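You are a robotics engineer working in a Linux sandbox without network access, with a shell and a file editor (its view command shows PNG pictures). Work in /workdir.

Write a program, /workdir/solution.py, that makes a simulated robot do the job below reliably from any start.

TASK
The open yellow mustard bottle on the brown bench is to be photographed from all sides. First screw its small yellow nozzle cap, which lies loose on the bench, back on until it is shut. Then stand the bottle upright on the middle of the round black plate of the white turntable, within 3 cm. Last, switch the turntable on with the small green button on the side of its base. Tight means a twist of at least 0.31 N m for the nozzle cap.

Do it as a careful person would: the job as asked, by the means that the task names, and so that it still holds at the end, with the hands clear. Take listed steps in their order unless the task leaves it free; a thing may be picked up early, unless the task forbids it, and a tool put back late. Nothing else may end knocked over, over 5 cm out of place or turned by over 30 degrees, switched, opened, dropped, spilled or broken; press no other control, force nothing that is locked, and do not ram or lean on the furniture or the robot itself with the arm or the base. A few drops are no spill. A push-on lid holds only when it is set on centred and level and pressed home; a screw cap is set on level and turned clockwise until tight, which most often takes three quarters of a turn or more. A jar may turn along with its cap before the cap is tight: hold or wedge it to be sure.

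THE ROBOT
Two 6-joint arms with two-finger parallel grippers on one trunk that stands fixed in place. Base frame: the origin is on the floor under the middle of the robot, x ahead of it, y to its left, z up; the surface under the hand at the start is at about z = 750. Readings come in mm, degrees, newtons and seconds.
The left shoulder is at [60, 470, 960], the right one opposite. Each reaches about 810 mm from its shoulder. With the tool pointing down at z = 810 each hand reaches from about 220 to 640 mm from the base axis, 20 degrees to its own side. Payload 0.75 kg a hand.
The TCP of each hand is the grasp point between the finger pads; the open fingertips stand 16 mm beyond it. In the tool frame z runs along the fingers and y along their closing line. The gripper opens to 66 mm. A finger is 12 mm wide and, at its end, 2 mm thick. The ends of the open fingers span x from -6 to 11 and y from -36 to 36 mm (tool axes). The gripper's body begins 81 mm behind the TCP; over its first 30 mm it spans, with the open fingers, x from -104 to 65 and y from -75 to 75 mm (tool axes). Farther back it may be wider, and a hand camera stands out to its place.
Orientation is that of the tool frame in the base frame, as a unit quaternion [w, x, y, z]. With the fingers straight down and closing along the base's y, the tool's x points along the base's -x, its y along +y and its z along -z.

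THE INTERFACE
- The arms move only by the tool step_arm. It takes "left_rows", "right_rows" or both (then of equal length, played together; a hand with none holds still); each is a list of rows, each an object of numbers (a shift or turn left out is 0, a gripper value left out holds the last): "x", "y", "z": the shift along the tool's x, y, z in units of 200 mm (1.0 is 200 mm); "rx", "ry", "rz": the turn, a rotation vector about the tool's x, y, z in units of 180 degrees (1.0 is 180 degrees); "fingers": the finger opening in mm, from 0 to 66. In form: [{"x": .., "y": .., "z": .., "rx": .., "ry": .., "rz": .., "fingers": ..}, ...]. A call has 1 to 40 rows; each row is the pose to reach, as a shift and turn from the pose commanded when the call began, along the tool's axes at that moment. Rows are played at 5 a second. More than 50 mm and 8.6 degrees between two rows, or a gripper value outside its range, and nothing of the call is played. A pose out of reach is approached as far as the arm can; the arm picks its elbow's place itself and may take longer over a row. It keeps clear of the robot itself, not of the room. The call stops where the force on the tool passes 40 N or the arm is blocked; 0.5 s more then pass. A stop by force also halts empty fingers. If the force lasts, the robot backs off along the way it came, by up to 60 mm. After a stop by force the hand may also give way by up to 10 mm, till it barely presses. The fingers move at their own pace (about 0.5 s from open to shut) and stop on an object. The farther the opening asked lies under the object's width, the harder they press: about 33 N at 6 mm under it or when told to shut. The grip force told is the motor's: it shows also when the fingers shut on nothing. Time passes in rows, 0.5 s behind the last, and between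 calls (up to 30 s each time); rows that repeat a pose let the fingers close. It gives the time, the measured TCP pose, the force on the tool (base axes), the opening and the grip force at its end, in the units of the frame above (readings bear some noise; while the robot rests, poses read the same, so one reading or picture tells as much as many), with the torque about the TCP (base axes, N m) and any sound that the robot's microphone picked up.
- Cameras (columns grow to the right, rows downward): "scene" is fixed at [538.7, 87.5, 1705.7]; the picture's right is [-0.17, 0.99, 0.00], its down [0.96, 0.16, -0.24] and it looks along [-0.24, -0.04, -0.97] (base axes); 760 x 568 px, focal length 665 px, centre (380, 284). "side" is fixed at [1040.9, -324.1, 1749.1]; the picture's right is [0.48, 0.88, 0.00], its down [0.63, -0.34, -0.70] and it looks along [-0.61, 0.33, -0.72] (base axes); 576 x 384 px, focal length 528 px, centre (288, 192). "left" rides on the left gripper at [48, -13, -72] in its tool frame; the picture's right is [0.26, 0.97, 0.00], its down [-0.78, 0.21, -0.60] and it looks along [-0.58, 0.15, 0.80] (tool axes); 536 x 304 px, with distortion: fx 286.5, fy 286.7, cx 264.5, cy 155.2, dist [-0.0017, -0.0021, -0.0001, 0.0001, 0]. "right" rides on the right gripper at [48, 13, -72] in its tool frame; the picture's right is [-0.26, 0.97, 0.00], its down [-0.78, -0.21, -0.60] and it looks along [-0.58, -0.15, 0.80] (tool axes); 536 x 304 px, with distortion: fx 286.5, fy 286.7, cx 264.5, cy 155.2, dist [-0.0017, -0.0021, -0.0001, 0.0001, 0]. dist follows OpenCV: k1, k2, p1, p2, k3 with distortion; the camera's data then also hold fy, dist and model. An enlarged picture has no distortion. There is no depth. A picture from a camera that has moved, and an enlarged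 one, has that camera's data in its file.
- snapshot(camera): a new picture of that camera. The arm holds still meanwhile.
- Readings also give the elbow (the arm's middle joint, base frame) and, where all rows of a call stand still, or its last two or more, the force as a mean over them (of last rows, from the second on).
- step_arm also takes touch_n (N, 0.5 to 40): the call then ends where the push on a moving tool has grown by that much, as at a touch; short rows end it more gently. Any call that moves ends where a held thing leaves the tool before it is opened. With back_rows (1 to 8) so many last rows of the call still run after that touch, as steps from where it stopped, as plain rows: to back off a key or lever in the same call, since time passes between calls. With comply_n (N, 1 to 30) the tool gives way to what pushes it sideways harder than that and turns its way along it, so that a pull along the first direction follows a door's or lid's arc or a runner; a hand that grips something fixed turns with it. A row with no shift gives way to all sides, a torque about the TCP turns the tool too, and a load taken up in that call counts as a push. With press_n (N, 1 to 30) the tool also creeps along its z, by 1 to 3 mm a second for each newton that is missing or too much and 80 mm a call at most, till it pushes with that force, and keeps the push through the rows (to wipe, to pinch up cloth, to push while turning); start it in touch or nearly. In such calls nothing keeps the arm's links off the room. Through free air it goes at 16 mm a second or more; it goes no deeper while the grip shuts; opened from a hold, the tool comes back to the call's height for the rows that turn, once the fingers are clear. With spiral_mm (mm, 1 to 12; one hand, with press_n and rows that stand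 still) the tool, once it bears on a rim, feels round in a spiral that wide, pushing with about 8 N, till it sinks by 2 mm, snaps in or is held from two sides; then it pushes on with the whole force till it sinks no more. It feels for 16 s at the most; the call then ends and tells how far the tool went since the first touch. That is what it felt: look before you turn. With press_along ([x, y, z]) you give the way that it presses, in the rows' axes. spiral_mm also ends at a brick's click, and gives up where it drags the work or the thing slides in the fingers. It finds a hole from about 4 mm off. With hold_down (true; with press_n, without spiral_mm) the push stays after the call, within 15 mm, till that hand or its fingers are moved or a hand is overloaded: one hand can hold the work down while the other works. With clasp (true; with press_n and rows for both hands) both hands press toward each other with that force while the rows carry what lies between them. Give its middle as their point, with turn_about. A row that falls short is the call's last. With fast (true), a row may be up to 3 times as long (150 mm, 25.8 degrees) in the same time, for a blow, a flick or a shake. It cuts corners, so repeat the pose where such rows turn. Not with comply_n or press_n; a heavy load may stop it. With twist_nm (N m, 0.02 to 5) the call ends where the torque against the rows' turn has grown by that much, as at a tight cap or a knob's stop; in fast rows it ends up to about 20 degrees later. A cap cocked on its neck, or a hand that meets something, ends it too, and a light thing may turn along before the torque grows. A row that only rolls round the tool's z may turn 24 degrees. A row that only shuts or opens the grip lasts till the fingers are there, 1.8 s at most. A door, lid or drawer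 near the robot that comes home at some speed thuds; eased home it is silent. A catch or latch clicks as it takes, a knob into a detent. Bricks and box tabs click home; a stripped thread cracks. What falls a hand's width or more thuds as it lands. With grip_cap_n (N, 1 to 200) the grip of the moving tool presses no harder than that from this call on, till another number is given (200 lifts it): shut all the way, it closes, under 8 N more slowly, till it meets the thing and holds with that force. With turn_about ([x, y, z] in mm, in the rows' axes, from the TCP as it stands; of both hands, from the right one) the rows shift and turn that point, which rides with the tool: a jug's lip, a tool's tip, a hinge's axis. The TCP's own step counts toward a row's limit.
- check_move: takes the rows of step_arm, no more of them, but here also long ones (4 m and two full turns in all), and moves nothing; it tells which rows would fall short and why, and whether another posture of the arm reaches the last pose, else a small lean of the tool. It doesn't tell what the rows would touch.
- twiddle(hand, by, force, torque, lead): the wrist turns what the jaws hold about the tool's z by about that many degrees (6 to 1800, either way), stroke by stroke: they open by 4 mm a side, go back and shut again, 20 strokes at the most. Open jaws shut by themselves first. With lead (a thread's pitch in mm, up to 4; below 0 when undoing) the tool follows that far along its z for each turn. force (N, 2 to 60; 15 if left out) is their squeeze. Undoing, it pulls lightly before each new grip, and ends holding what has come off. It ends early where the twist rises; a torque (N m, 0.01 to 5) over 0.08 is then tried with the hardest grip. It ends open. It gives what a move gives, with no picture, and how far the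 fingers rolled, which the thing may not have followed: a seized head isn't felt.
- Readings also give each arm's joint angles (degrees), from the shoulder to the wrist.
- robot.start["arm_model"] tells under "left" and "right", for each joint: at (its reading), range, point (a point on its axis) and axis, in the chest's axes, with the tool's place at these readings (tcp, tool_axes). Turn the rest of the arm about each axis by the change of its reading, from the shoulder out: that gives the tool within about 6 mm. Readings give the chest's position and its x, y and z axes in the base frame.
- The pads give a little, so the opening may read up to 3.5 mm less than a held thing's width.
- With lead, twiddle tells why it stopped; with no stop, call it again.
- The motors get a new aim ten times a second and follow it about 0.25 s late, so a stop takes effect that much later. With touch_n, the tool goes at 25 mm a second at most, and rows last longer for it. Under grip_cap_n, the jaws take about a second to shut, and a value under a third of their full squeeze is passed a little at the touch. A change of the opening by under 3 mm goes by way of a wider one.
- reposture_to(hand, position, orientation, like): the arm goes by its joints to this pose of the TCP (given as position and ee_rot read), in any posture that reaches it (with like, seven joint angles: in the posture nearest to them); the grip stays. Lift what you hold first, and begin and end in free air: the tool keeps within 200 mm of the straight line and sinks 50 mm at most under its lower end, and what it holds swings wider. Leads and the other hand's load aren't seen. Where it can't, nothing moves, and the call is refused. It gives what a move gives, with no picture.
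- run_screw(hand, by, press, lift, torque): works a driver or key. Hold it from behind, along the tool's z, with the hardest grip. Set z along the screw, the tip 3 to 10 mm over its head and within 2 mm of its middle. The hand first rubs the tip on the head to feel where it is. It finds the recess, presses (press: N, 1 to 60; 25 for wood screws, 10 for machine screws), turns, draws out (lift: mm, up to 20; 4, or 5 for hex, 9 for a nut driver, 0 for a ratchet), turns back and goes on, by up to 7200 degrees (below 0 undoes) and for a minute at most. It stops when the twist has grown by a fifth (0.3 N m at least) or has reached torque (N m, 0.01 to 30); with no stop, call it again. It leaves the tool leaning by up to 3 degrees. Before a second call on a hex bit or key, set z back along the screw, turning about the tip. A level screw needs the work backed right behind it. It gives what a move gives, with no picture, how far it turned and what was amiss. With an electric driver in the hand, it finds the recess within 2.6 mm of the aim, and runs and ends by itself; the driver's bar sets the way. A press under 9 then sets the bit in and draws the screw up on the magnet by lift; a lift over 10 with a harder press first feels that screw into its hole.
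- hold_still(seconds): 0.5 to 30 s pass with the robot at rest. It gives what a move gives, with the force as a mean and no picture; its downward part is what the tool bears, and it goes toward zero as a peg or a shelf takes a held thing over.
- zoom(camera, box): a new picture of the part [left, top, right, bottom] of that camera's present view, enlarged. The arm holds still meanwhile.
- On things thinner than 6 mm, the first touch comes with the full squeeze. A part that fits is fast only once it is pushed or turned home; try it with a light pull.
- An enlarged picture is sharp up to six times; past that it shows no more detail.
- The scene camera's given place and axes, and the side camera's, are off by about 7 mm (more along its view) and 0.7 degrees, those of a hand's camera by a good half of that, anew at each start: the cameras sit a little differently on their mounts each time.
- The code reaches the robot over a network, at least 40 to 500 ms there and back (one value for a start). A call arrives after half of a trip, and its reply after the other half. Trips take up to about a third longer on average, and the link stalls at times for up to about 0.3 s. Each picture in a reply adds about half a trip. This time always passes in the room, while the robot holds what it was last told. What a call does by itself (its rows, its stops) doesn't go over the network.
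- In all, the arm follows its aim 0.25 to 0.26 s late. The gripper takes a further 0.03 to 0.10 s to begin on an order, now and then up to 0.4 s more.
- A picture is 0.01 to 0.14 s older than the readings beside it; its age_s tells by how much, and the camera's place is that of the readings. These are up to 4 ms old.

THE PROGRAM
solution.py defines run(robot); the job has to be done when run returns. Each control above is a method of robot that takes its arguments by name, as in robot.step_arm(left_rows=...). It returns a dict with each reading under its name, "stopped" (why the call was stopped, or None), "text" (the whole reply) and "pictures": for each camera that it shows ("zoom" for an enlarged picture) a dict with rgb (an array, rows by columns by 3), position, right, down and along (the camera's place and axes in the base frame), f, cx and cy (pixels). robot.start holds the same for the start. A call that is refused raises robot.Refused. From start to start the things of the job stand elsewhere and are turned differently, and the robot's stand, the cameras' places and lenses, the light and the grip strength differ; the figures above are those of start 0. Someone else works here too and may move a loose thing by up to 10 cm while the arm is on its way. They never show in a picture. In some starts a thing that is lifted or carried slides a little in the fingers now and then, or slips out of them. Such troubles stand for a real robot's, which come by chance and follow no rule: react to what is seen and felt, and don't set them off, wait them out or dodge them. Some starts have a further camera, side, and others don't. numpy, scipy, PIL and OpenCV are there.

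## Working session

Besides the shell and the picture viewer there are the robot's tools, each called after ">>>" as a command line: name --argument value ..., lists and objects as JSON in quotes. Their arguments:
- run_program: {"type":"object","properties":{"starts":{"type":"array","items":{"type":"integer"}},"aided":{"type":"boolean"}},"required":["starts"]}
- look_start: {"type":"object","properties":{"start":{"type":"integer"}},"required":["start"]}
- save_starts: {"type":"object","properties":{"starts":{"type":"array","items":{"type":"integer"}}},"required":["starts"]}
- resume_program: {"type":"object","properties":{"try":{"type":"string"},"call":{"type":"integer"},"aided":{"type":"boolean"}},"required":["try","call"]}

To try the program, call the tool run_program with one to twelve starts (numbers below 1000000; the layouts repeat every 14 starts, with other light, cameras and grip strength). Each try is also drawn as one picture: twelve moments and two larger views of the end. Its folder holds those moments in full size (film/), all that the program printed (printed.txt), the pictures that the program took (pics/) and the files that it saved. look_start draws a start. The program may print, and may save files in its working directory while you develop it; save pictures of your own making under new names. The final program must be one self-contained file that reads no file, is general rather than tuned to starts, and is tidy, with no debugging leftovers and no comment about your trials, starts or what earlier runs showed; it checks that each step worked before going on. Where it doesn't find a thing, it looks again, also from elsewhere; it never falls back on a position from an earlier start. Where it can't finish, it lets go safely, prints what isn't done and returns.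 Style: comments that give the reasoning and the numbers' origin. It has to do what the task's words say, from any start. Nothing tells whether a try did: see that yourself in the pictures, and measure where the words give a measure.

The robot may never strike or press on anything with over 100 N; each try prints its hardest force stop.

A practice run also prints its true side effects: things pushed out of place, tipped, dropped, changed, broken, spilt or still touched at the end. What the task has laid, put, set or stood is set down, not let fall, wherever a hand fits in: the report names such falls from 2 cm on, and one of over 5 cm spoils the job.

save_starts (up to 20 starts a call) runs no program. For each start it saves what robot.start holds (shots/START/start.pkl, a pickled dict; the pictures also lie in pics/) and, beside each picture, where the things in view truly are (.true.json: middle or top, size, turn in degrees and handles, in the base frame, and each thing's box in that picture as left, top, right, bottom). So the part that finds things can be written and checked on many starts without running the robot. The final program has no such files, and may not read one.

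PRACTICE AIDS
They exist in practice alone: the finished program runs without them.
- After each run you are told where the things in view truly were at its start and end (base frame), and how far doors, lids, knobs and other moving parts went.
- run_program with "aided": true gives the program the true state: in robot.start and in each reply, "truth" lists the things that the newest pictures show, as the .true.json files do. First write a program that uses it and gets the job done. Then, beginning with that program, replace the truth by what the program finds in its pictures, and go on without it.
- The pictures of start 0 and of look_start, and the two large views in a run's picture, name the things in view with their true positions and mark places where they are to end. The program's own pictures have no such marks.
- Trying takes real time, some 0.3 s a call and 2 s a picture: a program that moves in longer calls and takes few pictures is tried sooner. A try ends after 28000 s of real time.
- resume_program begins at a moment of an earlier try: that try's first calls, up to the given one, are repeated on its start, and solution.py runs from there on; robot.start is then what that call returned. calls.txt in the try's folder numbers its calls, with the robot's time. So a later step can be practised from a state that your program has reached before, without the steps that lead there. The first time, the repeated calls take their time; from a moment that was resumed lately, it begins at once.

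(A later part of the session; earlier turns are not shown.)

```bash
cd /workdir && cat src/a_*.py src/b_*.py
```

```text
"""Screw the nozzle cap on the mustard bottle, stand the bottle on the turntable and switch the turntable on.

The job is a loop: park the hands, survey the bench from afar, take the one step that is due.

1. If the two hands cannot both get at the bottle where it stands, one of them moves it to where they can.
2. The left hand holds the bottle down on the bench while the right sets the cap on and screws it tight.
3. One hand stands the bottle on the middle of the plate.
4. One hand presses the green button. The job ends when the bottle is seen to go round.

A step that goes wrong raises Setback: loads are set down, the hands withdraw and the loop looks again.
Things are located by fitting their outlines, roughly by a fixed camera and finely by that of the hand that goes for them.

Units are mm, degrees, N and N m. A pose is a position and a rotation matrix, in the base frame unless said otherwise.
"""

from collections import Counter
from contextlib import suppress
from functools import cached_property
from itertools import product

import cv2
import numpy as np
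from scipy.optimize import least_squares
from scipy.spatial.transform import Rotation

# ---------------------------------------------------------------- frames

UP = np.array([0.0, 0.0, 1.0])
BENCH_Z = 750.0  # as given with the robot


def turn(axis, degrees):
    """Rotation matrix about the x (0), y (1) or z (2) axis."""
    c, s = np.cos(np.radians(degrees)), np.sin(np.radians(degrees))
    i, j = (axis + 1) % 3, (axis + 2) % 3
    m = np.eye(3)
    m[i, i], m[i, j], m[j, i], m[j, j] = c, -s, s, c
    return m


def from_rotvec(degrees):
    return Rotation.from_rotvec(degrees, degrees=True).as_matrix()


def to_rotvec(matrix):
    return Rotation.from_matrix(matrix).as_rotvec(degrees=True)


def between(axes, other):
    """The angle between two orientations."""
    return np.linalg.norm(to_rotvec(axes @ other.T))


def swing(a, b):
    """The smallest rotation that takes direction a to direction b."""
    axis = np.cross(a, b)
    sine = np.linalg.norm(axis)
    return from_rotvec(axis / max(sine, 1e-12) * np.degrees(np.arctan2(sine, np.dot(a, b))))


def path(start, end, step, degrees, least=1):
    """The poses along the straight way from one pose to another, at most that many mm and degrees apart."""
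    shift, twist = end[0] - start[0], to_rotvec(end[1] @ start[1].T)
    count = max(least, int(np.ceil(max(np.linalg.norm(shift) / step, np.linalg.norm(twist) / degrees))))
    return [(start[0] + share * shift, from_rotvec(share * twist) @ start[1]) for share in np.arange(1, count + 1) / count]


def wrap(degrees, period=360.0):
    """The same angle, nearest to zero."""
    return (degrees + period / 2) % period - period / 2


def bearing(vector):
    """The heading of a vector: its angle from x toward y."""
    return np.degrees(np.arctan2(vector[1], vector[0]))


def level(heading):
    """Horizontal unit vector of that heading."""
    return turn(2, heading)[:, 0]


def tool_axes(heading, pitch):
    """Tool pointing `pitch` below level along `heading`, closing sideways, camera underneath."""
    return turn(2, heading) @ turn(1, pitch - 90) @ np.diag([-1.0, 1.0, -1.0])


# ---------------------------------------------------------------- arm kinematics

# Shoulders, link lengths and the upper arm's crank are those of robot.start["arm_model"].
SHOULDER = {"left": np.array([60.0, 470.0, 960.0]), "right": np.array([60.0, -470.0, 960.0])}
SENSE = {"left": -1.0, "right": 1.0}  # the left arm's base and rolls count the other way round
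UPPER_ARM, FOREARM, HAND, CRANK = 305.9, 300.0, 199.7, 11.23
FLANGE = np.array([[0.0, 0.0, 1.0], [0.0, 1.0, 0.0], [-1.0, 0.0, 0.0]])  # the tool's axes in those of the last link


def forward(hand, q):
    """TCP pose for the joints base, shoulder, elbow, forearm roll, wrist pitch, wrist roll."""
    base = turn(2, SENSE[hand] * q[0])
    elbow = SHOULDER[hand] + UPPER_ARM * (base @ turn(1, q[1] + CRANK - 90))[:, 0]
    forearm = base @ turn(1, q[1] + q[2] - 90)
    axes = forearm @ turn(0, SENSE[hand] * q[3]) @ turn(1, q[4]) @ turn(0, SENSE[hand] * q[5]) @ FLANGE
    return elbow + FOREARM * forearm[:, 0] + HAND * axes[:, 2], axes


def postures(hand, position, axes):
    """The joints for a TCP pose with the wrist pitched either way; out of reach the elbow comes out straight."""
    wrist = position - HAND * axes[:, 2] - SHOULDER[hand]
    bend = np.arccos(np.clip((wrist @ wrist - UPPER_ARM**2 - FOREARM**2) / (2 * UPPER_ARM * FOREARM), -1, 1))
    rise = np.arctan2(wrist[2], np.hypot(*wrist[:2]))
    rise += np.arctan2(FOREARM * np.sin(bend), UPPER_ARM + FOREARM * np.cos(bend))
    heading, shoulder, elbow = bearing(wrist), 90 - CRANK - np.degrees(rise), np.degrees(bend) + CRANK
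    m = (turn(2, heading) @ turn(1, shoulder + elbow - 90)).T @ axes @ FLANGE.T
    roll, spin = bearing([-m[2, 0], m[1, 0]]), bearing([m[0, 2], m[0, 1]])
    pitch = np.degrees(np.arccos(np.clip(m[0, 0], -1, 1)))
    s = SENSE[hand]
    return [np.array([s * heading, shoulder, elbow, s * wrap(roll + flip), sign * pitch, s * wrap(spin + flip)])
            for flip, sign in ((0, 1), (180, -1))]


def inverse(hand, position, axes, near=np.zeros(6)):
    """The posture whose forearm roll is nearest to that of `near`."""
    return min(postures(hand, position, axes), key=lambda q: abs(q[3] - near[3]))


def alike(hand, pose, joints):
    """The posture whose wrist is pitched the same way as in these joints."""
    return postures(hand, *pose)[int(joints[4] < 0)]


# ---------------------------------------------------------------- moving an arm

# Friction lets each joint rest anywhere in a band round its command. These are the bands' half widths in
# degrees, found by reversing one joint at a time; the shoulder's is worth 9 mm of height at the hand.
HALF_BAND = np.array([0.18, 1.0, 0.5, 0.15, 0.3, 0.15])
SAG = np.array([0.0, -1.0, -0.3, 0.0, 0.0, 0.0])  # the bands' middles, as command minus reading
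LOAD_BAND, LOAD_SAG = np.outer((0.4, -1.1), np.eye(6)[1])  # what the full bottle adds to the two at the shoulder
PAD_X = 3.0  # the fingertips' pads span tool x from -1 to 9


class Setback(Exception):
    """A step did not work; the hands withdraw and the job goes on from a fresh look."""


class Session:
    """The robot and its newest readings."""

    def __init__(self, robot):
        self.robot = robot
        self.readings = robot.start

    def call(self, control, **arguments):
        try:
            reply = getattr(self.robot, control)(**arguments)
        except self.robot.Refused as refusal:
            raise Setback(f"{control} was refused: {refusal}") from refusal
        if "left_position" in reply:
            self.readings = reply
        return reply

    def heard(self, sound):
        return sound in self.readings["text"]

    def view(self, camera, shift=(0.0, 0.0, 0.0)):
        return View(self.call("snapshot", camera=camera)["pictures"][camera], shift)


class Arm:
    """One arm, moved to poses as its motors read them, with the joints' friction allowed for."""

    def __init__(self, session, hand):
        self.session, self.hand = session, hand
        self.command = self.pose
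        self.sag, self.band, self.loaded = SAG, HALF_BAND, False

    def read(self, name):
        return self.session.readings[f"{self.hand}_{name}"]

    @property
    def pose(self):
        w, x, y, z = self.read("ee_rot")
        return np.array(self.read("position")), Rotation.from_quat([x, y, z, w]).as_matrix()

    @property
    def joints(self):
        """The six joints at the pose read; the third of the seven angles that the robot tells is always zero."""
        return inverse(self.hand, *self.pose, near=np.delete(self.read("joint angles"), 2))

    @property
    def lag(self):
        """Each joint's command less its reading."""
        q = self.joints
        return wrap(inverse(self.hand, *self.command, near=q) - q)

    def play(self, poses, fingers=None, **options):
        """Command these poses as rows; returns why the call was stopped, or None."""
        steps = [self.command]
        for pose in poses:
            steps += path(steps[-1], pose, 48, 8.3)  # just within a row's limits
        for first in range(1, len(steps), 20):  # 20 rows turn less than the 180 degrees that a rotation vector holds
            origin, axes = self.command
            rows = []
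            for position, orientation in steps[first:first + 20]:
                shift, twist = axes.T @ (position - origin) / 200, to_rotvec(axes.T @ orientation) / 180
                rows.append(dict(zip(("x", "y", "z", "rx", "ry", "rz"), map(float, (*shift, *twist)))))
                if fingers is not None:
                    rows[-1]["fingers"] = float(fingers)
            stopped = self.session.call("step_arm", **{f"{self.hand}_rows": rows}, **options)["stopped"]
            if stopped:
                self.command = self.pose
                return stopped
            self.command = (position, orientation)
        return None

    def move(self, position, axes, step=30.0, free=True, **options):
        """Go in a straight line, `step` mm a row, each joint's command led by its friction band.

        `free` is false where the load drags on the bench, for then the joints' lag tells nothing of their friction.
        """
        q = before = self.joints
        side = np.clip((self.lag - self.sag) / self.band, -1, 1)
        poses = []
        for pose in path(self.pose, (position, axes), step, 5, least=2):
            ahead = inverse(self.hand, *pose, q)
            side = np.clip(side + wrap(ahead - q) / self.band, -1, 1)
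            q = ahead
            poses.append(forward(self.hand, q + self.sag + side * self.band))
        stopped = self.play(poses + poses[-1:], **options)
        if free and not stopped:
            self.learn(before)
        return stopped

    def learn(self, before):
        """A joint that has just slid rests at its band's edge, which tells where the band lies."""
        q, lag = self.joints, self.lag
        moved = wrap(q - before)
        sag = np.where(abs(moved) > 1.0, lag - np.sign(moved) * self.band, self.sag)
        self.sag = np.clip(sag, lag - 1.3 * self.band, lag + 1.3 * self.band)
        if abs(q[4]) < 15:  # with the wrist straight its two rolls cannot be told apart
            self.sag[[3, 5]] = 0.0

    def bear(self, loaded):
        """Reckon with the bottle's weight from now on, or no longer."""
        self.sag = self.sag + (loaded - self.loaded) * LOAD_SAG
        self.band, self.loaded = HALF_BAND + loaded * LOAD_BAND, loaded

    def nudge(self, shift, twist=(0.0, 0.0, 0.0), **options):
        """Shift and turn the command itself (base axes): small steps that do not jerk a stuck joint loose."""
        origin, axes = self.command
        poses = path(self.command, (origin + shift, from_rotvec(twist) @ axes), 6, 3, least=2)
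        return self.play(poses + poses[-1:], **options)

    def roll(self, degrees, step, **options):
        """Turn clockwise, as the hand looks, about the line through the middle of the pads, `step` degrees a row."""
        origin, axes = self.command
        count = int(np.ceil(abs(degrees) / step))
        turned = [axes @ turn(2, degrees * row / count) for row in range(1, count + 1)]
        return self.play([(origin + PAD_X * (axes - new)[:, 0], new) for new in turned], **options)

    def relax(self):
        """Command the middle of every joint's band, so the arm neither pushes nor moves when it lets go."""
        goal, goal_axes = forward(self.hand, self.joints + self.sag)
        return self.nudge(goal - self.command[0], to_rotvec(goal_axes @ self.command[1].T))

    def repose(self, position, axes, joints):
        """Swing to a pose in free air, in the posture of these joints; returns why it did not get there, or None."""
        x, y, z, w = Rotation.from_matrix(axes).as_quat()
        like, before = np.insert(joints, 2, 0.0), self.joints
        try:
            stopped = self.session.call("reposture_to", hand=self.hand, position=[float(v) for v in position],
                                        orientation=[float(v) for v in (w, x, y, z)], like=[float(v) for v in like])["stopped"]
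        except Setback as refusal:
            return f"{refusal}; nothing moved"
        if not stopped:
            self.command = np.array(position, float), axes
            self.learn(before)
        elif "nothing moved" not in stopped:
            self.command = self.pose
        return stopped

    def fingers(self, opening, **options):
        """Set the opening and wait for it; returns the opening reached."""
        self.play([self.command] * 4, fingers=opening, **options)
        return self.read("opening")
```

```bash
cd /workdir && cat src/c_*.py
```

```text
# ---------------------------------------------------------------- pictures

class View:
    """A picture with its camera; pixel (0, 0) covers the square from 0 to 1."""

    def __init__(self, picture, shift=(0.0, 0.0, 0.0)):
        rgb = np.asarray(picture["rgb"], np.float32)
        # A camera's white lies anywhere from 200 to 255; the brightest red is made 255, so that glare always looks the same.
        self.rgb = rgb * np.float32(255 / max(np.percentile(cv2.GaussianBlur(rgb[..., 0], (0, 0), 1.5), 99.9), 170))
        self.size = np.array(self.rgb.shape[1::-1])
        self.axes = np.stack([picture["right"], picture["down"], picture["along"]], axis=1).astype(float)
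        self.origin = np.asarray(picture["position"], float) + shift
        self.f = np.array([picture["f"], picture.get("fy", picture["f"])], float)
        self.centre = np.array([picture["cx"], picture["cy"]], float)
        self.k1, self.k2 = picture["dist"][:2] if picture.get("dist") is not None else (0.0, 0.0)

    def stretch(self, flat):
        """The lens's radial distortion, held still beyond the picture's corners."""
        r2 = np.minimum((flat**2).sum(-1, keepdims=True), 2.0)
        return 1 + self.k1 * r2 + self.k2 * r2**2

    def project(self, points):
        local = (points - self.origin) @ self.axes
        flat = local[..., :2] / np.maximum(local[..., 2:], 1.0)
        return self.centre + self.f * flat * self.stretch(flat)

    def rays(self, pixels):
        flat = (np.asarray(pixels, float) - self.centre) / self.f
        flat = flat / self.stretch(flat / self.stretch(flat))
        rays = np.concatenate([flat, np.ones_like(flat[..., :1])], axis=-1) @ self.axes.T
        return rays / np.linalg.norm(rays, axis=-1, keepdims=True)

    def at_height(self, pixels, z):
        """Where the pixels' rays meet the level plane at that height."""
        rays = self.rays(pixels)
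        return self.origin + rays * (z - self.origin[2]) / np.minimum(rays[..., 2:], -1e-3)

    def scale(self, point):
        """Pixels per mm at that point."""
        return self.f[0] / max((point - self.origin) @ self.axes[:, 2], 1.0)

    def shows(self, points, margin=0.0):
        pixels = self.project(points)
        return ((pixels > margin) & (pixels < self.size - margin)).all(-1)

    @cached_property
    def yellow(self):
        """The mask of the yellow plastic."""
        red, green, blue = cv2.GaussianBlur(self.rgb, (0, 0), 0.7).transpose(2, 0, 1)
        # The hue is 0 for red and 1 for pure yellow: 0.7 to 0.85 on the plastic and, by the same camera, 0.25 less on the bench.
        hue, strong = (green - blue) / np.maximum(red - blue, 1), (red - blue) / np.maximum(red, 1)
        sure = (red > 0.95 * green) & (red > 45) & (strong > 0.5) & ((hue - 0.5) * strong > 0.14)
        sure |= (red > 248) & (green > 235) & (green - (red + blue) / 2 > 17)  # overexposed, it pales toward white
        unclipped = sure & (red < 250)
        usual, light = (np.median(hue[unclipped]), np.median(red[unclipped])) if unclipped.sum() > 30 else (0.8, 200)
        # A sheen pales it but keeps its hue; such pixels count where they join on to sure ones.
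        likely = (hue > np.where(red < 250, min(usual, 0.8) - 0.12, 0.68)) & (hue < usual + 0.15)
        likely &= (strong > np.interp(red / light, (0.6, 1.1), (0.55, 0.25))) & (red > 0.45 * light)
        labels = cv2.connectedComponents(cv2.morphologyEx((sure | likely).astype(np.uint8), cv2.MORPH_OPEN, np.ones((3, 3))))[1]
        mask = (np.bincount(labels[sure & (labels > 0)], minlength=labels.max() + 1) > 20)[labels].astype(np.uint8)
        # White is glare on the plastic in narrow gaps of the mask, and wherever the mask makes up most of its border.
        white = (red > 240) & (green > 225)
        count, labels = cv2.connectedComponents((white & (mask == 0)).astype(np.uint8))
        border = (cv2.dilate(labels.astype(np.float32), np.ones((5, 5))) * (labels == 0)).astype(int).ravel()
        glare = np.bincount(border, mask.ravel(), count) > 0.5 * np.bincount(border, minlength=count)
        mask |= white & (glare[labels] | cv2.morphologyEx(mask, cv2.MORPH_CLOSE, np.ones((13, 13))))
        cv2.drawContours(mask, blobs(mask, 30), -1, 1, cv2.FILLED)  # over label and mouth
        return mask


def sample(image, pixels):
    """The image's values at these places, which must have two or three axes."""
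    places = np.asarray(pixels, np.float32).reshape(len(pixels), -1, 2) - 0.5
    values = cv2.remap(image, places, None, cv2.INTER_LINEAR, borderMode=cv2.BORDER_REPLICATE)
    return values.reshape(np.shape(pixels)[:-1] + image.shape[2:])


def blobs(mask, least):
    """The outer contours of the mask's parts of at least that area, largest first."""
    found = cv2.findContours(mask, cv2.RETR_EXTERNAL, cv2.CHAIN_APPROX_NONE)[0]
    return sorted((c for c in found if cv2.contourArea(c) >= least), key=cv2.contourArea, reverse=True)


def outline(view, contour, count=160):
    """Points on a yellow blob's own edge, to a fraction of a pixel; not where a finger or the frame cuts it."""
    ring = contour[:, 0].astype(float) + 0.5
    tangent = np.roll(ring, -3, axis=0) - np.roll(ring, 3, axis=0)
    outward = tangent[:, ::-1] * [-1, 1] / np.maximum(np.linalg.norm(tangent, axis=1, keepdims=True), 1e-6)
    pick = np.unique(np.linspace(0, len(ring) - 1, count).astype(int))
    ring, outward = ring[pick], outward[pick]
    steps = np.linspace(-3.5, 4.5, 33)
    across = ring[:, None] + steps[:, None] * outward[:, None]
    colours = sample(view.rgb, across)
    # Green over red and blue tells yellow from brown, red over blue yellow from a green wall, blue over red glare
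    # from brown. The clearest of the three is used.
    mixes = np.moveaxis(colours @ np.array([[-0.5, 0.25, -0.2], [1.0, 0.0, 0.0], [-0.5, -0.25, 0.2]]), -1, 0)
    contrast = mixes[..., :6].mean(-1) - mixes[..., -6:].mean(-1)
    profile = mixes[contrast.argmax(0), np.arange(len(ring))]
    inside, outside = profile[:, :6].mean(1), profile[:, -6:].mean(1)
    share = np.clip((profile - outside[:, None]) / np.maximum(inside - outside, 1.0)[:, None], 0, 1)
    points = ring + (steps[0] + (share.sum(1) - 0.5) * (steps[1] - steps[0]))[:, None] * outward
    light = colours[:, [0, -4]].max(-1)
    free = light[:, 1] > 0.3 * light[:, 0]  # the black fingers are mostly under a third as bright as the plastic
    return points[free & (inside - outside > 10) & ((ring > 4) & (ring < view.size - 4)).all(1)]


# ---------------------------------------------------------------- shapes

class Solid:
    """A union of upright parts, each given as rows of height, half length, half width and squareness."""

    def __init__(self, *parts):
        self.parts = [np.array(part, float).T for part in parts]
        self.height = max(part[0, -1] for part in self.parts)
        self.radius = np.hypot(self.height / 2, max(part[1].max() for part in self.parts))

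    def middle(self, pose):
        return pose[0] + pose[1][:, 2] * self.height / 2

    @cached_property
    def filling(self):
        """Points scattered evenly through the solid."""
        points = np.random.default_rng(0).uniform(-1, 1, (3000, 3)) * self.radius + UP * self.height / 2
        return points[self.distance(points) < -1]

    def distance(self, points):
        """Roughly the distance outside the surface; zero exactly on it."""
        x, y, z = abs(points[..., 0]) + 1e-6, abs(points[..., 1]) + 1e-6, points[..., 2]
        radius, nearest = np.hypot(x, y), np.inf
        for heights, *columns in self.parts:
            length, width, power = (np.interp(z, heights, column) for column in columns)
            side = radius * (1 - ((x / length) ** power + (y / width) ** power) ** (-1 / power))
            nearest = np.minimum(nearest, np.maximum(side, np.maximum(heights[0] - z, z - heights[-1])))
        return nearest

    def graze(self, pose, origin, rays):
        """By what angle (radians) each ray passes outside the solid; below zero it goes through it."""
        start, rays = (origin - pose[0]) @ pose[1], rays @ pose[1]
        depth, span = rays @ (UP * self.height / 2 - start), self.radius
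        for count in (33, 9, 7):
            depths = depth[:, None] + np.linspace(-span, span, count)
            distance = self.distance(start + depths[..., None] * rays[:, None])
            depth, span = depths[np.arange(len(rays)), distance.argmin(1)], 2 * span / (count - 1)
        return distance.min(1) / np.maximum(depth, 40.0)


class Toppled(Solid):
    """A solid tipped over toward x by that angle, about the point `pivot` of its axis, which ends up at half its new height."""

    def __init__(self, solid, degrees, pivot, height):
        self.solid, self.axes, self.pivot = solid, turn(1, degrees), pivot
        self.height, self.radius = height, solid.height - pivot

    def distance(self, points):
        return self.solid.distance((points - UP * self.height / 2) @ self.axes + UP * self.pivot)


def round_part(*rows):
    """A part of a Solid from rows of height and radius."""
    return [(z, radius, radius, 2.0) for z, radius in rows]


def moved(pose, change, height):
    """The pose shifted by change[:3] and turned by change[3:] about its axis' point at that height."""
    axes = from_rotvec(change[3:]) @ pose[1]
    return pose[0] + change[:3] + height * (pose[1][:, 2] - axes[:, 2]), axes


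def robust_fit(misses, doubt, scales, inner=1.0):
    """Gauss-Newton on misses (px) with a Cauchy loss of falling scale, held to zero by a prior of spread `doubt`.

    Misses below zero are judged on `inner` times that scale.
    """
    x, prior = np.zeros(len(doubt)), 1 / np.asarray(doubt, float) ** 2
    for scale in scales:
        miss = misses(x)
        slope = np.stack([(misses(x + step) - miss) / 0.1 for step in 0.1 * np.eye(len(x))], axis=1)
        # Neighbouring edge points err together, so each counts as a tenth of a measurement.
        weight = 0.1 / (scale**2 + (miss / np.where(miss < 0, inner, 1.0)) ** 2)
        x -= np.linalg.solve(slope.T @ (slope * weight[:, None]) + np.diag(prior), slope.T @ (weight * miss) + prior * x)
    return x


def misfit(view, points, solid, pose):
    """How unevenly, in pixels, the solid's outline misses the points; blur alone would widen or narrow it evenly."""
    return np.clip(view.f[0] * solid.graze(pose, view.origin, view.rays(points)), -2.5, 2.5).std()


def fit_outline(view, points, *things, coarse=12.0):
    """Poses at which the things' joint silhouette runs through the points, and the share of these that it meets.

    Each thing is a solid, a guess of its pose and the doubt of that guess (3 in mm, 3 in degrees). `coarse` is how
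    many mm the guessed outline may be off.
    """
    rays = view.rays(points)

    def poses(changes):
        return [moved(guess, change, solid.height / 2) for (solid, guess, _), change in zip(things, changes.reshape(-1, 6))]

    def misses(changes):
        angles = [solid.graze(pose, view.origin, rays) for (solid, _, _), pose in zip(things, poses(changes))]
        return view.f[0] * np.min(angles, axis=0)

    # Labels, glare and fingers only ever bite into the outline, so points inside it are trusted less.
    solid, guess, _ = things[-1]
    per_mm = view.scale(solid.middle(guess))
    scales = np.maximum(per_mm * np.r_[np.geomspace(coarse, 0.4, 10), 0.4, 0.4], 0.6)
    changes = robust_fit(misses, np.concatenate([doubt for _, _, doubt in things]), scales, inner=0.6)
    return poses(changes), np.mean(abs(misses(changes)) < 2.5 * scales[-1])
```

```bash
cd /workdir && cat src/d_*.py
```

```text
# ---------------------------------------------------------------- the things of the job

# Both shapes were fitted to the things' outlines in pictures from all sides; z counts from the foot.
BOTTLE = Solid([(0, 42.4, 23.3, 2.86), (3, 44.3, 25.3, 2.86), (8, 45.3, 26.1, 2.86), (16, 45.6, 26.4, 2.86),
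                (28, 45.3, 26.4, 2.86), (42, 43.7, 25.4, 2.86), (56, 41.9, 24.6, 2.86), (70, 41.6, 24.4, 2.87),
                (84, 43.3, 24.9, 2.87), (98, 45.1, 26.3, 2.81), (110, 44.6, 26.3, 2.76), (120, 43.3, 25.9, 2.72),
                (128, 40.9, 24.3, 2.72), (135, 36.8, 21.8, 2.72), (141, 29.1, 19.2, 2.33), (146, 22.0, 17.6, 2.0),
                (149, 18.0, 16.7, 2.0)], round_part((100, 15.4), (160, 15.4)))
CAP = Solid(round_part((0, 18.3), (10.8, 18.5), (11.8, 18.3)), round_part((10, 12.5), (16.5, 12.5)),
            round_part((10, 10.0), (20, 10.0), (23, 9.3), (26, 7.9), (29, 6.4), (33, 4.5), (34, 3.8)))
SEAT_DEPTH, SHUT_DEPTH = 5.0, 8.0  # how far the cap reaches down over the neck, set on and shut, as the hand camera sees it
SHUT_BOTTLE = Solid(*(part.T for part in BOTTLE.parts), *(part.T + (BOTTLE.height - SHUT_DEPTH, 0, 0, 0) for part in CAP.parts))
SKIRT = 6.0  # the height of the middle of the cap's skirt, where the fingers take it
FALLEN_CAP = Toppled(CAP, 123.0, SKIRT, 37.0)  # on its skirt's edge and its nozzle's tip, as follows from the shape

# The turntable's own measures: its plate on top of a square white base, 190 mm a side.
PLATE_Z, PLATE_RADIUS, BASE_Z = BENCH_Z + 47, 88.0, BENCH_Z + 36
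BUTTON = np.array([-99.0, -58.0, -28.0])  # the middle of the button's face from that of the plate, x into the face
BUTTON_WIDTH, BUTTON_HEIGHT = 19.5, 15.0


def spread(across, height, lean, spin):
    """A pose's doubt: mm sideways and in height, degrees of lean and about the upright."""
    return np.array([across, across, height, lean, lean, spin], float)


def standing(place, heading=0.0, z=BENCH_Z):
    """The pose of a thing that stands upright there."""
    return np.array([place[0], place[1], z]), turn(2, heading)


def area(view, contour, z):
    """A blob's area in square mm, were it at that height."""
    return cv2.contourArea(contour) / view.scale(view.at_height(contour[:, 0].mean(0), z)) ** 2


def yellow_share(view, solid, pose):
    """How much of the solid's silhouette is yellow, of what is in the picture and not behind something black."""
    points = pose[0] + solid.filling @ pose[1].T
    pixels = view.project(points[view.shows(points)])
    if len(pixels) < 10:
        return 0.0
    mask = view.yellow.copy()
    for blob in blobs(mask, 30):  # label and glare count as bottle
        cv2.fillConvexPoly(mask, cv2.convexHull(blob), 1)
    yellow, light = sample(mask, pixels) > 0, sample(view.rgb, pixels).max(-1)
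    seen = yellow | (light > 0.45 * np.median(light[yellow])) if yellow.any() else ~yellow
    return float(yellow[seen].mean())


def warm_share(view, solid, pose):
    """How much of the solid's silhouette may be yellow plastic in any light, from brown shade to sheen."""
    pixels = (np.indices((40, 24)).reshape(2, -1).T + 0.5) * view.size / (40, 24)
    red, green, blue = sample(view.rgb, pixels).T
    warm = ((blue < 0.62 * red) & (green < 1.05 * red)) | ((red > 235) & (blue < 0.9 * red))
    inside = solid.graze(pose, view.origin, view.rays(pixels)) < -0.05
    return (warm & inside).sum() / max(inside.sum(), 1)


def onto(view, solid, pose, blob):
    """The pose shifted across the view until as much of the solid as is in the picture lies on the blob."""
    moments = cv2.moments(blob)
    ray = view.rays(np.array([moments["m10"], moments["m01"]]) / moments["m00"] + 0.5)
    for _ in range(4):
        points = pose[0] + solid.filling @ pose[1].T
        shown = view.shows(points)
        middle = points[shown].mean(0) if shown.any() else points.mean(0)
        pose = pose[0] + view.origin + ray * np.linalg.norm(middle - view.origin) - middle, pose[1]
    return pose


def find_near(view, solid, guess, doubt):
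    """The pose of a yellow thing near `guess`, or of the likeliest blob elsewhere, or None.

    A true fit meets well over half of the outline and is yellow nearly all over; the limits leave room for glare.
    """
    size, found = (solid.radius * view.scale(solid.middle(guess))) ** 2, []
    for blob in blobs(view.yellow, 0.15 * size)[:3]:
        points = outline(view, blob)
        if len(points) < 25:
            continue
        for start in (guess, onto(view, solid, guess, blob)):
            (pose,), share = fit_outline(view, points, (solid, start, doubt), coarse=solid.radius / 7)
            sound = pose[1][2, 2] > np.cos(np.radians(15)) and abs(pose[0][2] - guess[0][2]) < 50
            if sound and share > 0.4 and yellow_share(view, solid, pose) > 0.7:
                found.append((share, pose))
    dfit(view, solid, found, guess, doubt)  # DEV
    return max(found, key=lambda fit: fit[0])[1] if found else None


def find_button(view, guess):
    """The pose of the green button's face, x pointing into it, near `guess`, or None. Its width tells its distance."""
    across, down = np.meshgrid(np.arange(-130, 130, 0.25), np.arange(60, -60, -0.25))
    plane = guess[0] + np.dstack([0 * across, across, down]) @ guess[1].T
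    red, green, blue = cv2.GaussianBlur(sample(view.rgb, view.project(plane)), (0, 0), 1.5).transpose(2, 0, 1)
    # It has 1.4 times as much green as red or blue, the grey round it and the display 0.9 to 1.05 times.
    mask = (green > 1.15 * np.maximum(red, blue)) & view.shows(plane, 2)
    for blob in blobs(mask.astype(np.uint8), 120 / 0.25**2):
        corners = cv2.boxPoints(cv2.minAreaRect(blob))
        low = corners[np.argsort(corners[:, 1])[2:]]  # the lower edge is the face's own; over the upper one its top shows
        width, area = np.linalg.norm(low[0] - low[1]) / 4, cv2.contourArea(blob) / 16
        # It is a nearly square block that fills its box; its width here errs as much as the guess's distance, by up to half.
        if 14 < width < 30 and 0.65 < area / width**2 < 1.1 and cv2.contourArea(blob) > 0.85 * cv2.contourArea(corners):
            edge = sample(plane.astype(np.float32), low.mean(0)[None] + 0.5)[0]
            dbutton(view, width, area)  # DEV
            return view.origin + (edge - view.origin) * BUTTON_WIDTH / width + BUTTON_HEIGHT / 2 * UP, guess[1]
    return None


# ---------------------------------------------------------------- the hand cameras' mounts

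def mount_error(views):
    """How far a hand camera truly sits from its given place, from the open fingers' edges; the views are in tool axes.

    Before a dark background the struts inside a finger can pass for its edges, so it takes more than one background.
    """
    # A fingertip's edges as a line of corners, measured in hand camera pictures: far side, end, near side.
    corners = np.array([(-5.1, 33, -9), (-0.8, 33, 16), (9.1, 33, 16), (9.0, 35, 16), (14.4, 39, -4)])
    points, outward = [], []
    for side, first in product((-1, 1), (0, 1, 3)):
        ends = corners[first:first + 2] * (1, side, 1)
        points.append(ends[0] + np.linspace(0.15, 0.85, 10)[:, None] * (ends[1] - ends[0]))
        along = side * np.diff(views[0].project(ends), axis=0)[0]
        outward.append(np.tile(along[::-1] * (1, -1) / np.linalg.norm(along), (10, 1)))
    points, outward, error = np.concatenate(points), np.concatenate(outward), np.zeros(3)
    lights = [np.log(cv2.GaussianBlur(view.rgb.max(-1), (0, 0), 1.0) + 10) for view in views]
    for step, count, reach in ((1.2, 12, 3.0), (0.3, 6, 1.5)):  # out to 14 mm, over three times the stated error
        errors = error + step * (np.indices([2 * count + 1] * 3).reshape(3, -1).T - count)
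        pixels = views[0].project(points - errors[:, None])
        contrasts = [sample(light, pixels + reach * outward) - sample(light, pixels - reach * outward) for light in lights]
        error = errors[np.clip(contrasts, -0.2, 0.5).mean((0, 2)).argmax()]
    return error


# ---------------------------------------------------------------- the bench from above

CELL = 2.0  # mm, about a pixel of a fixed camera
# From the robot's platform to beyond the hands' reach.
GRID = np.stack(np.meshgrid(np.arange(180, 800, CELL), np.arange(-560, 560, CELL), indexing="ij"), axis=-1)


def from_above(view, z):
    """The picture laid out on the level plane at that height, and where it has any content."""
    points = np.dstack([GRID, np.full(GRID.shape[:2], z)])
    return sample(view.rgb, view.project(points)), view.shows(points)


def disc(radius):
    size = 2 * int(radius / CELL) + 1
    return cv2.getStructuringElement(cv2.MORPH_ELLIPSE, (size, size))


def ring_points(centre, radius, z, count=72):
    """Points on level circles, by angle and radius."""
    angles = np.linspace(0, 2 * np.pi, count, endpoint=False)[:, None]
    radius = np.atleast_1d(radius)
    return np.stack([centre[0] + radius * np.cos(angles), centre[1] + radius * np.sin(angles), z + 0 * radius * angles], axis=-1)


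def turntable_at(view, centre):
    """The pose of the plate's top, its x across one of the base's sides, if there is a turntable about there."""
    # The plate's edge is where the picture brightens most along each spoke; half the spokes must agree on one circle.
    radii = PLATE_RADIUS + np.arange(-12, 12.1, 0.5)
    rays = ring_points(centre, radii, PLATE_Z)
    rise = np.gradient(cv2.GaussianBlur(np.log(sample(view.rgb[..., 0], view.project(rays)) + 10), (7, 1), 0), axis=1)
    edge = rays[np.arange(len(rays)), rise.argmax(1), :2]
    fit = least_squares(lambda c: np.linalg.norm(edge - c[:2], axis=1) - c[2], [*centre, PLATE_RADIUS], loss="cauchy")
    if np.mean(abs(fit.fun) < 3) < 0.5 or abs(fit.x[2] - PLATE_RADIUS) > 7:
        return None
    # The base's corners are the only things round the plate that are bright in blue, at every 90 degrees.
    blue = sample(view.rgb[..., 2], view.project(ring_points(fit.x, np.arange(102, 122, 3.0), BASE_Z, 180))).mean(1)
    waves = np.fft.fft(blue)
    if abs(waves[4]) < 0.12 * abs(waves[0]):
        return None
    return standing(fit.x, wrap(-np.degrees(np.angle(waves[4])) / 4 - 45, 90), PLATE_Z)


def find_turntable(view):
    """The turntable at one of the likeliest dark discs, or None."""
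    rgb, seen = from_above(view, PLATE_Z)
    # The plate is dark and both the base and the bench are bright in red.
    distance = np.hypot(*(np.indices((101, 101)) - 50)) * CELL
    inner, outer = abs(distance - PLATE_RADIUS + 12) < 4, abs(distance - PLATE_RADIUS - 7) < 4
    response = seen * cv2.filter2D(np.log(rgb[..., 0] + 10), -1, outer / outer.sum() - inner / inner.sum())
    for _ in range(6):  # the robot's own round feet and joints are dark discs too
        centre = GRID[np.unravel_index(response.argmax(), seen.shape)]
        plate = turntable_at(view, centre)
        if plate is not None:
            return plate
        response[np.linalg.norm(GRID - centre, axis=-1) < 40] = 0
    return None


def find_bench(view):
    """The bench's outline (a convex contour in mm) and the spots of it that something hides."""
    rgb, seen = from_above(view, BENCH_Z)
    red, green, blue = cv2.GaussianBlur(rgb, (0, 0), 1.0).transpose(2, 0, 1) + 1
    # Wood has 0.6 to 0.8 as much green as red and under 0.6 as much blue; floor, robot and white cloth have more blue.
    brown = seen & (green > 0.5 * red) & (green < 0.87 * red) & (blue < 0.66 * red) & (red > 40)
    if brown.any():  # in warm light the floor passes for brown too, but the bench is most of it
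        brown &= blue / red < np.percentile((blue / red)[brown], 35) + 0.11
    parts = blobs(cv2.morphologyEx(brown.astype(np.uint8), cv2.MORPH_OPEN, disc(10)), 20000 / CELL**2)
    if not parts:
        return None, np.empty((0, 2))
    hull = cv2.convexHull(np.concatenate(parts))
    inside = cv2.erode(cv2.fillConvexPoly(np.zeros(seen.shape, np.uint8), hull, 1), disc(8)) > 0
    other = cv2.morphologyEx((inside & seen & ~brown).astype(np.uint8), cv2.MORPH_OPEN, disc(8))
    return (GRID[0, 0] + CELL * hull[:, 0, ::-1]).astype(np.float32), GRID[::6, ::6][other[::6, ::6] > 0]


def yellow_parts(view, mask, least, z):
    """The mask's blobs of at least that many square mm that lie over the bench's part of the room."""
    places = [(blob, view.at_height(blob[:, 0].mean(0) + 0.5, z)) for blob in blobs(mask, 30)]
    return [(blob, place) for blob, place in places
            if (place[:2] > GRID[0, 0]).all() and (place[:2] < GRID[-1, -1]).all() and area(view, blob, z) > least]


def find_bottle(view, solid, plate):
    """The pose of the bottle standing upright on the bench or on the plate, or None."""
    # From above it covers 4300 square mm, from any other side more.
    for blob, _ in yellow_parts(view, view.yellow, 2500, BENCH_Z + 95)[:3]:
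        points, pixel = outline(view, blob), blob[:, 0].mean(0) + 0.5
        on_plate = np.linalg.norm((view.at_height(pixel, PLATE_Z + 95) - plate[0])[:2]) < PLATE_RADIUS
        floor = PLATE_Z if on_plate else BENCH_Z
        if len(points) < 30:
            continue
        place = view.at_height(pixel, floor + 95)
        for height, lean in ((0.1, 0.5), (10, 4)):  # as a fixed camera errs, and as one on a hand does
            fits = [fit_outline(view, points, (solid, standing(place, heading, floor), spread(30, height, lean, 30)))
                    for heading in (0, 60, 120)]
            (pose,), share = max(fits, key=lambda fit: fit[1])
            if share > 0.5 and yellow_share(view, solid, pose) > 0.7:
                return standing(pose[0], heading_of(pose), floor)
    return None


def without(view, mask, solid, pose, margin):
    """The mask less the solid's silhouette, widened by that many mm."""
    pixels = np.stack([columns, rows], axis=1) + 0.5
    covered = view.f[0] * solid.graze(pose, view.origin, view.rays(pixels)) < margin * view.scale(solid.middle(pose))
    mask = mask.copy()
    mask[rows[covered], columns[covered]] = 0
    return cv2.morphologyEx(mask, cv2.MORPH_OPEN, np.ones((3, 3), np.uint8))


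def fit_cap(view, points, shape, guess):
    """The misfit of the cap in that shape, the share of the points that its outline meets, and its pose."""
    (pose,), share = fit_outline(view, points, (shape, guess, spread(10, 0.1, 0.5, 10)), coarse=5)
    return misfit(view, points, shape, pose), share, pose


def find_cap(view, solid, bottle):
    """The shape and pose of the cap, upright or fallen over, on the bench beside that bottle; else two Nones."""
    mask = without(view, view.yellow, solid, bottle, 3.0)
    # From above it covers 1075 square mm, from the side 820.
    for blob, place in yellow_parts(view, mask, 450, BENCH_Z + 12):
        points = outline(view, blob)
        if area(view, blob, BENCH_Z + 12) > 1800 or len(points) < 16:
            continue
        shape, fit = CAP, fit_cap(view, points, CAP, standing(place))
        # Upright it fits to 0.35 px. From some sides the two shapes look much alike, so the fallen one has to fit far better.
        if fit[0] > 0.45:
            fits = [fit_cap(view, points, FALLEN_CAP, standing(place, heading)) for heading in range(0, 360, 20)]
            fallen = min(fits, key=lambda other: other[0])
            if 1.8 * fallen[0] < fit[0]:
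                shape, fit = FALLEN_CAP, fallen
        if fit[1] > 0.5:
            return shape, fit[2]
    return None, None
```

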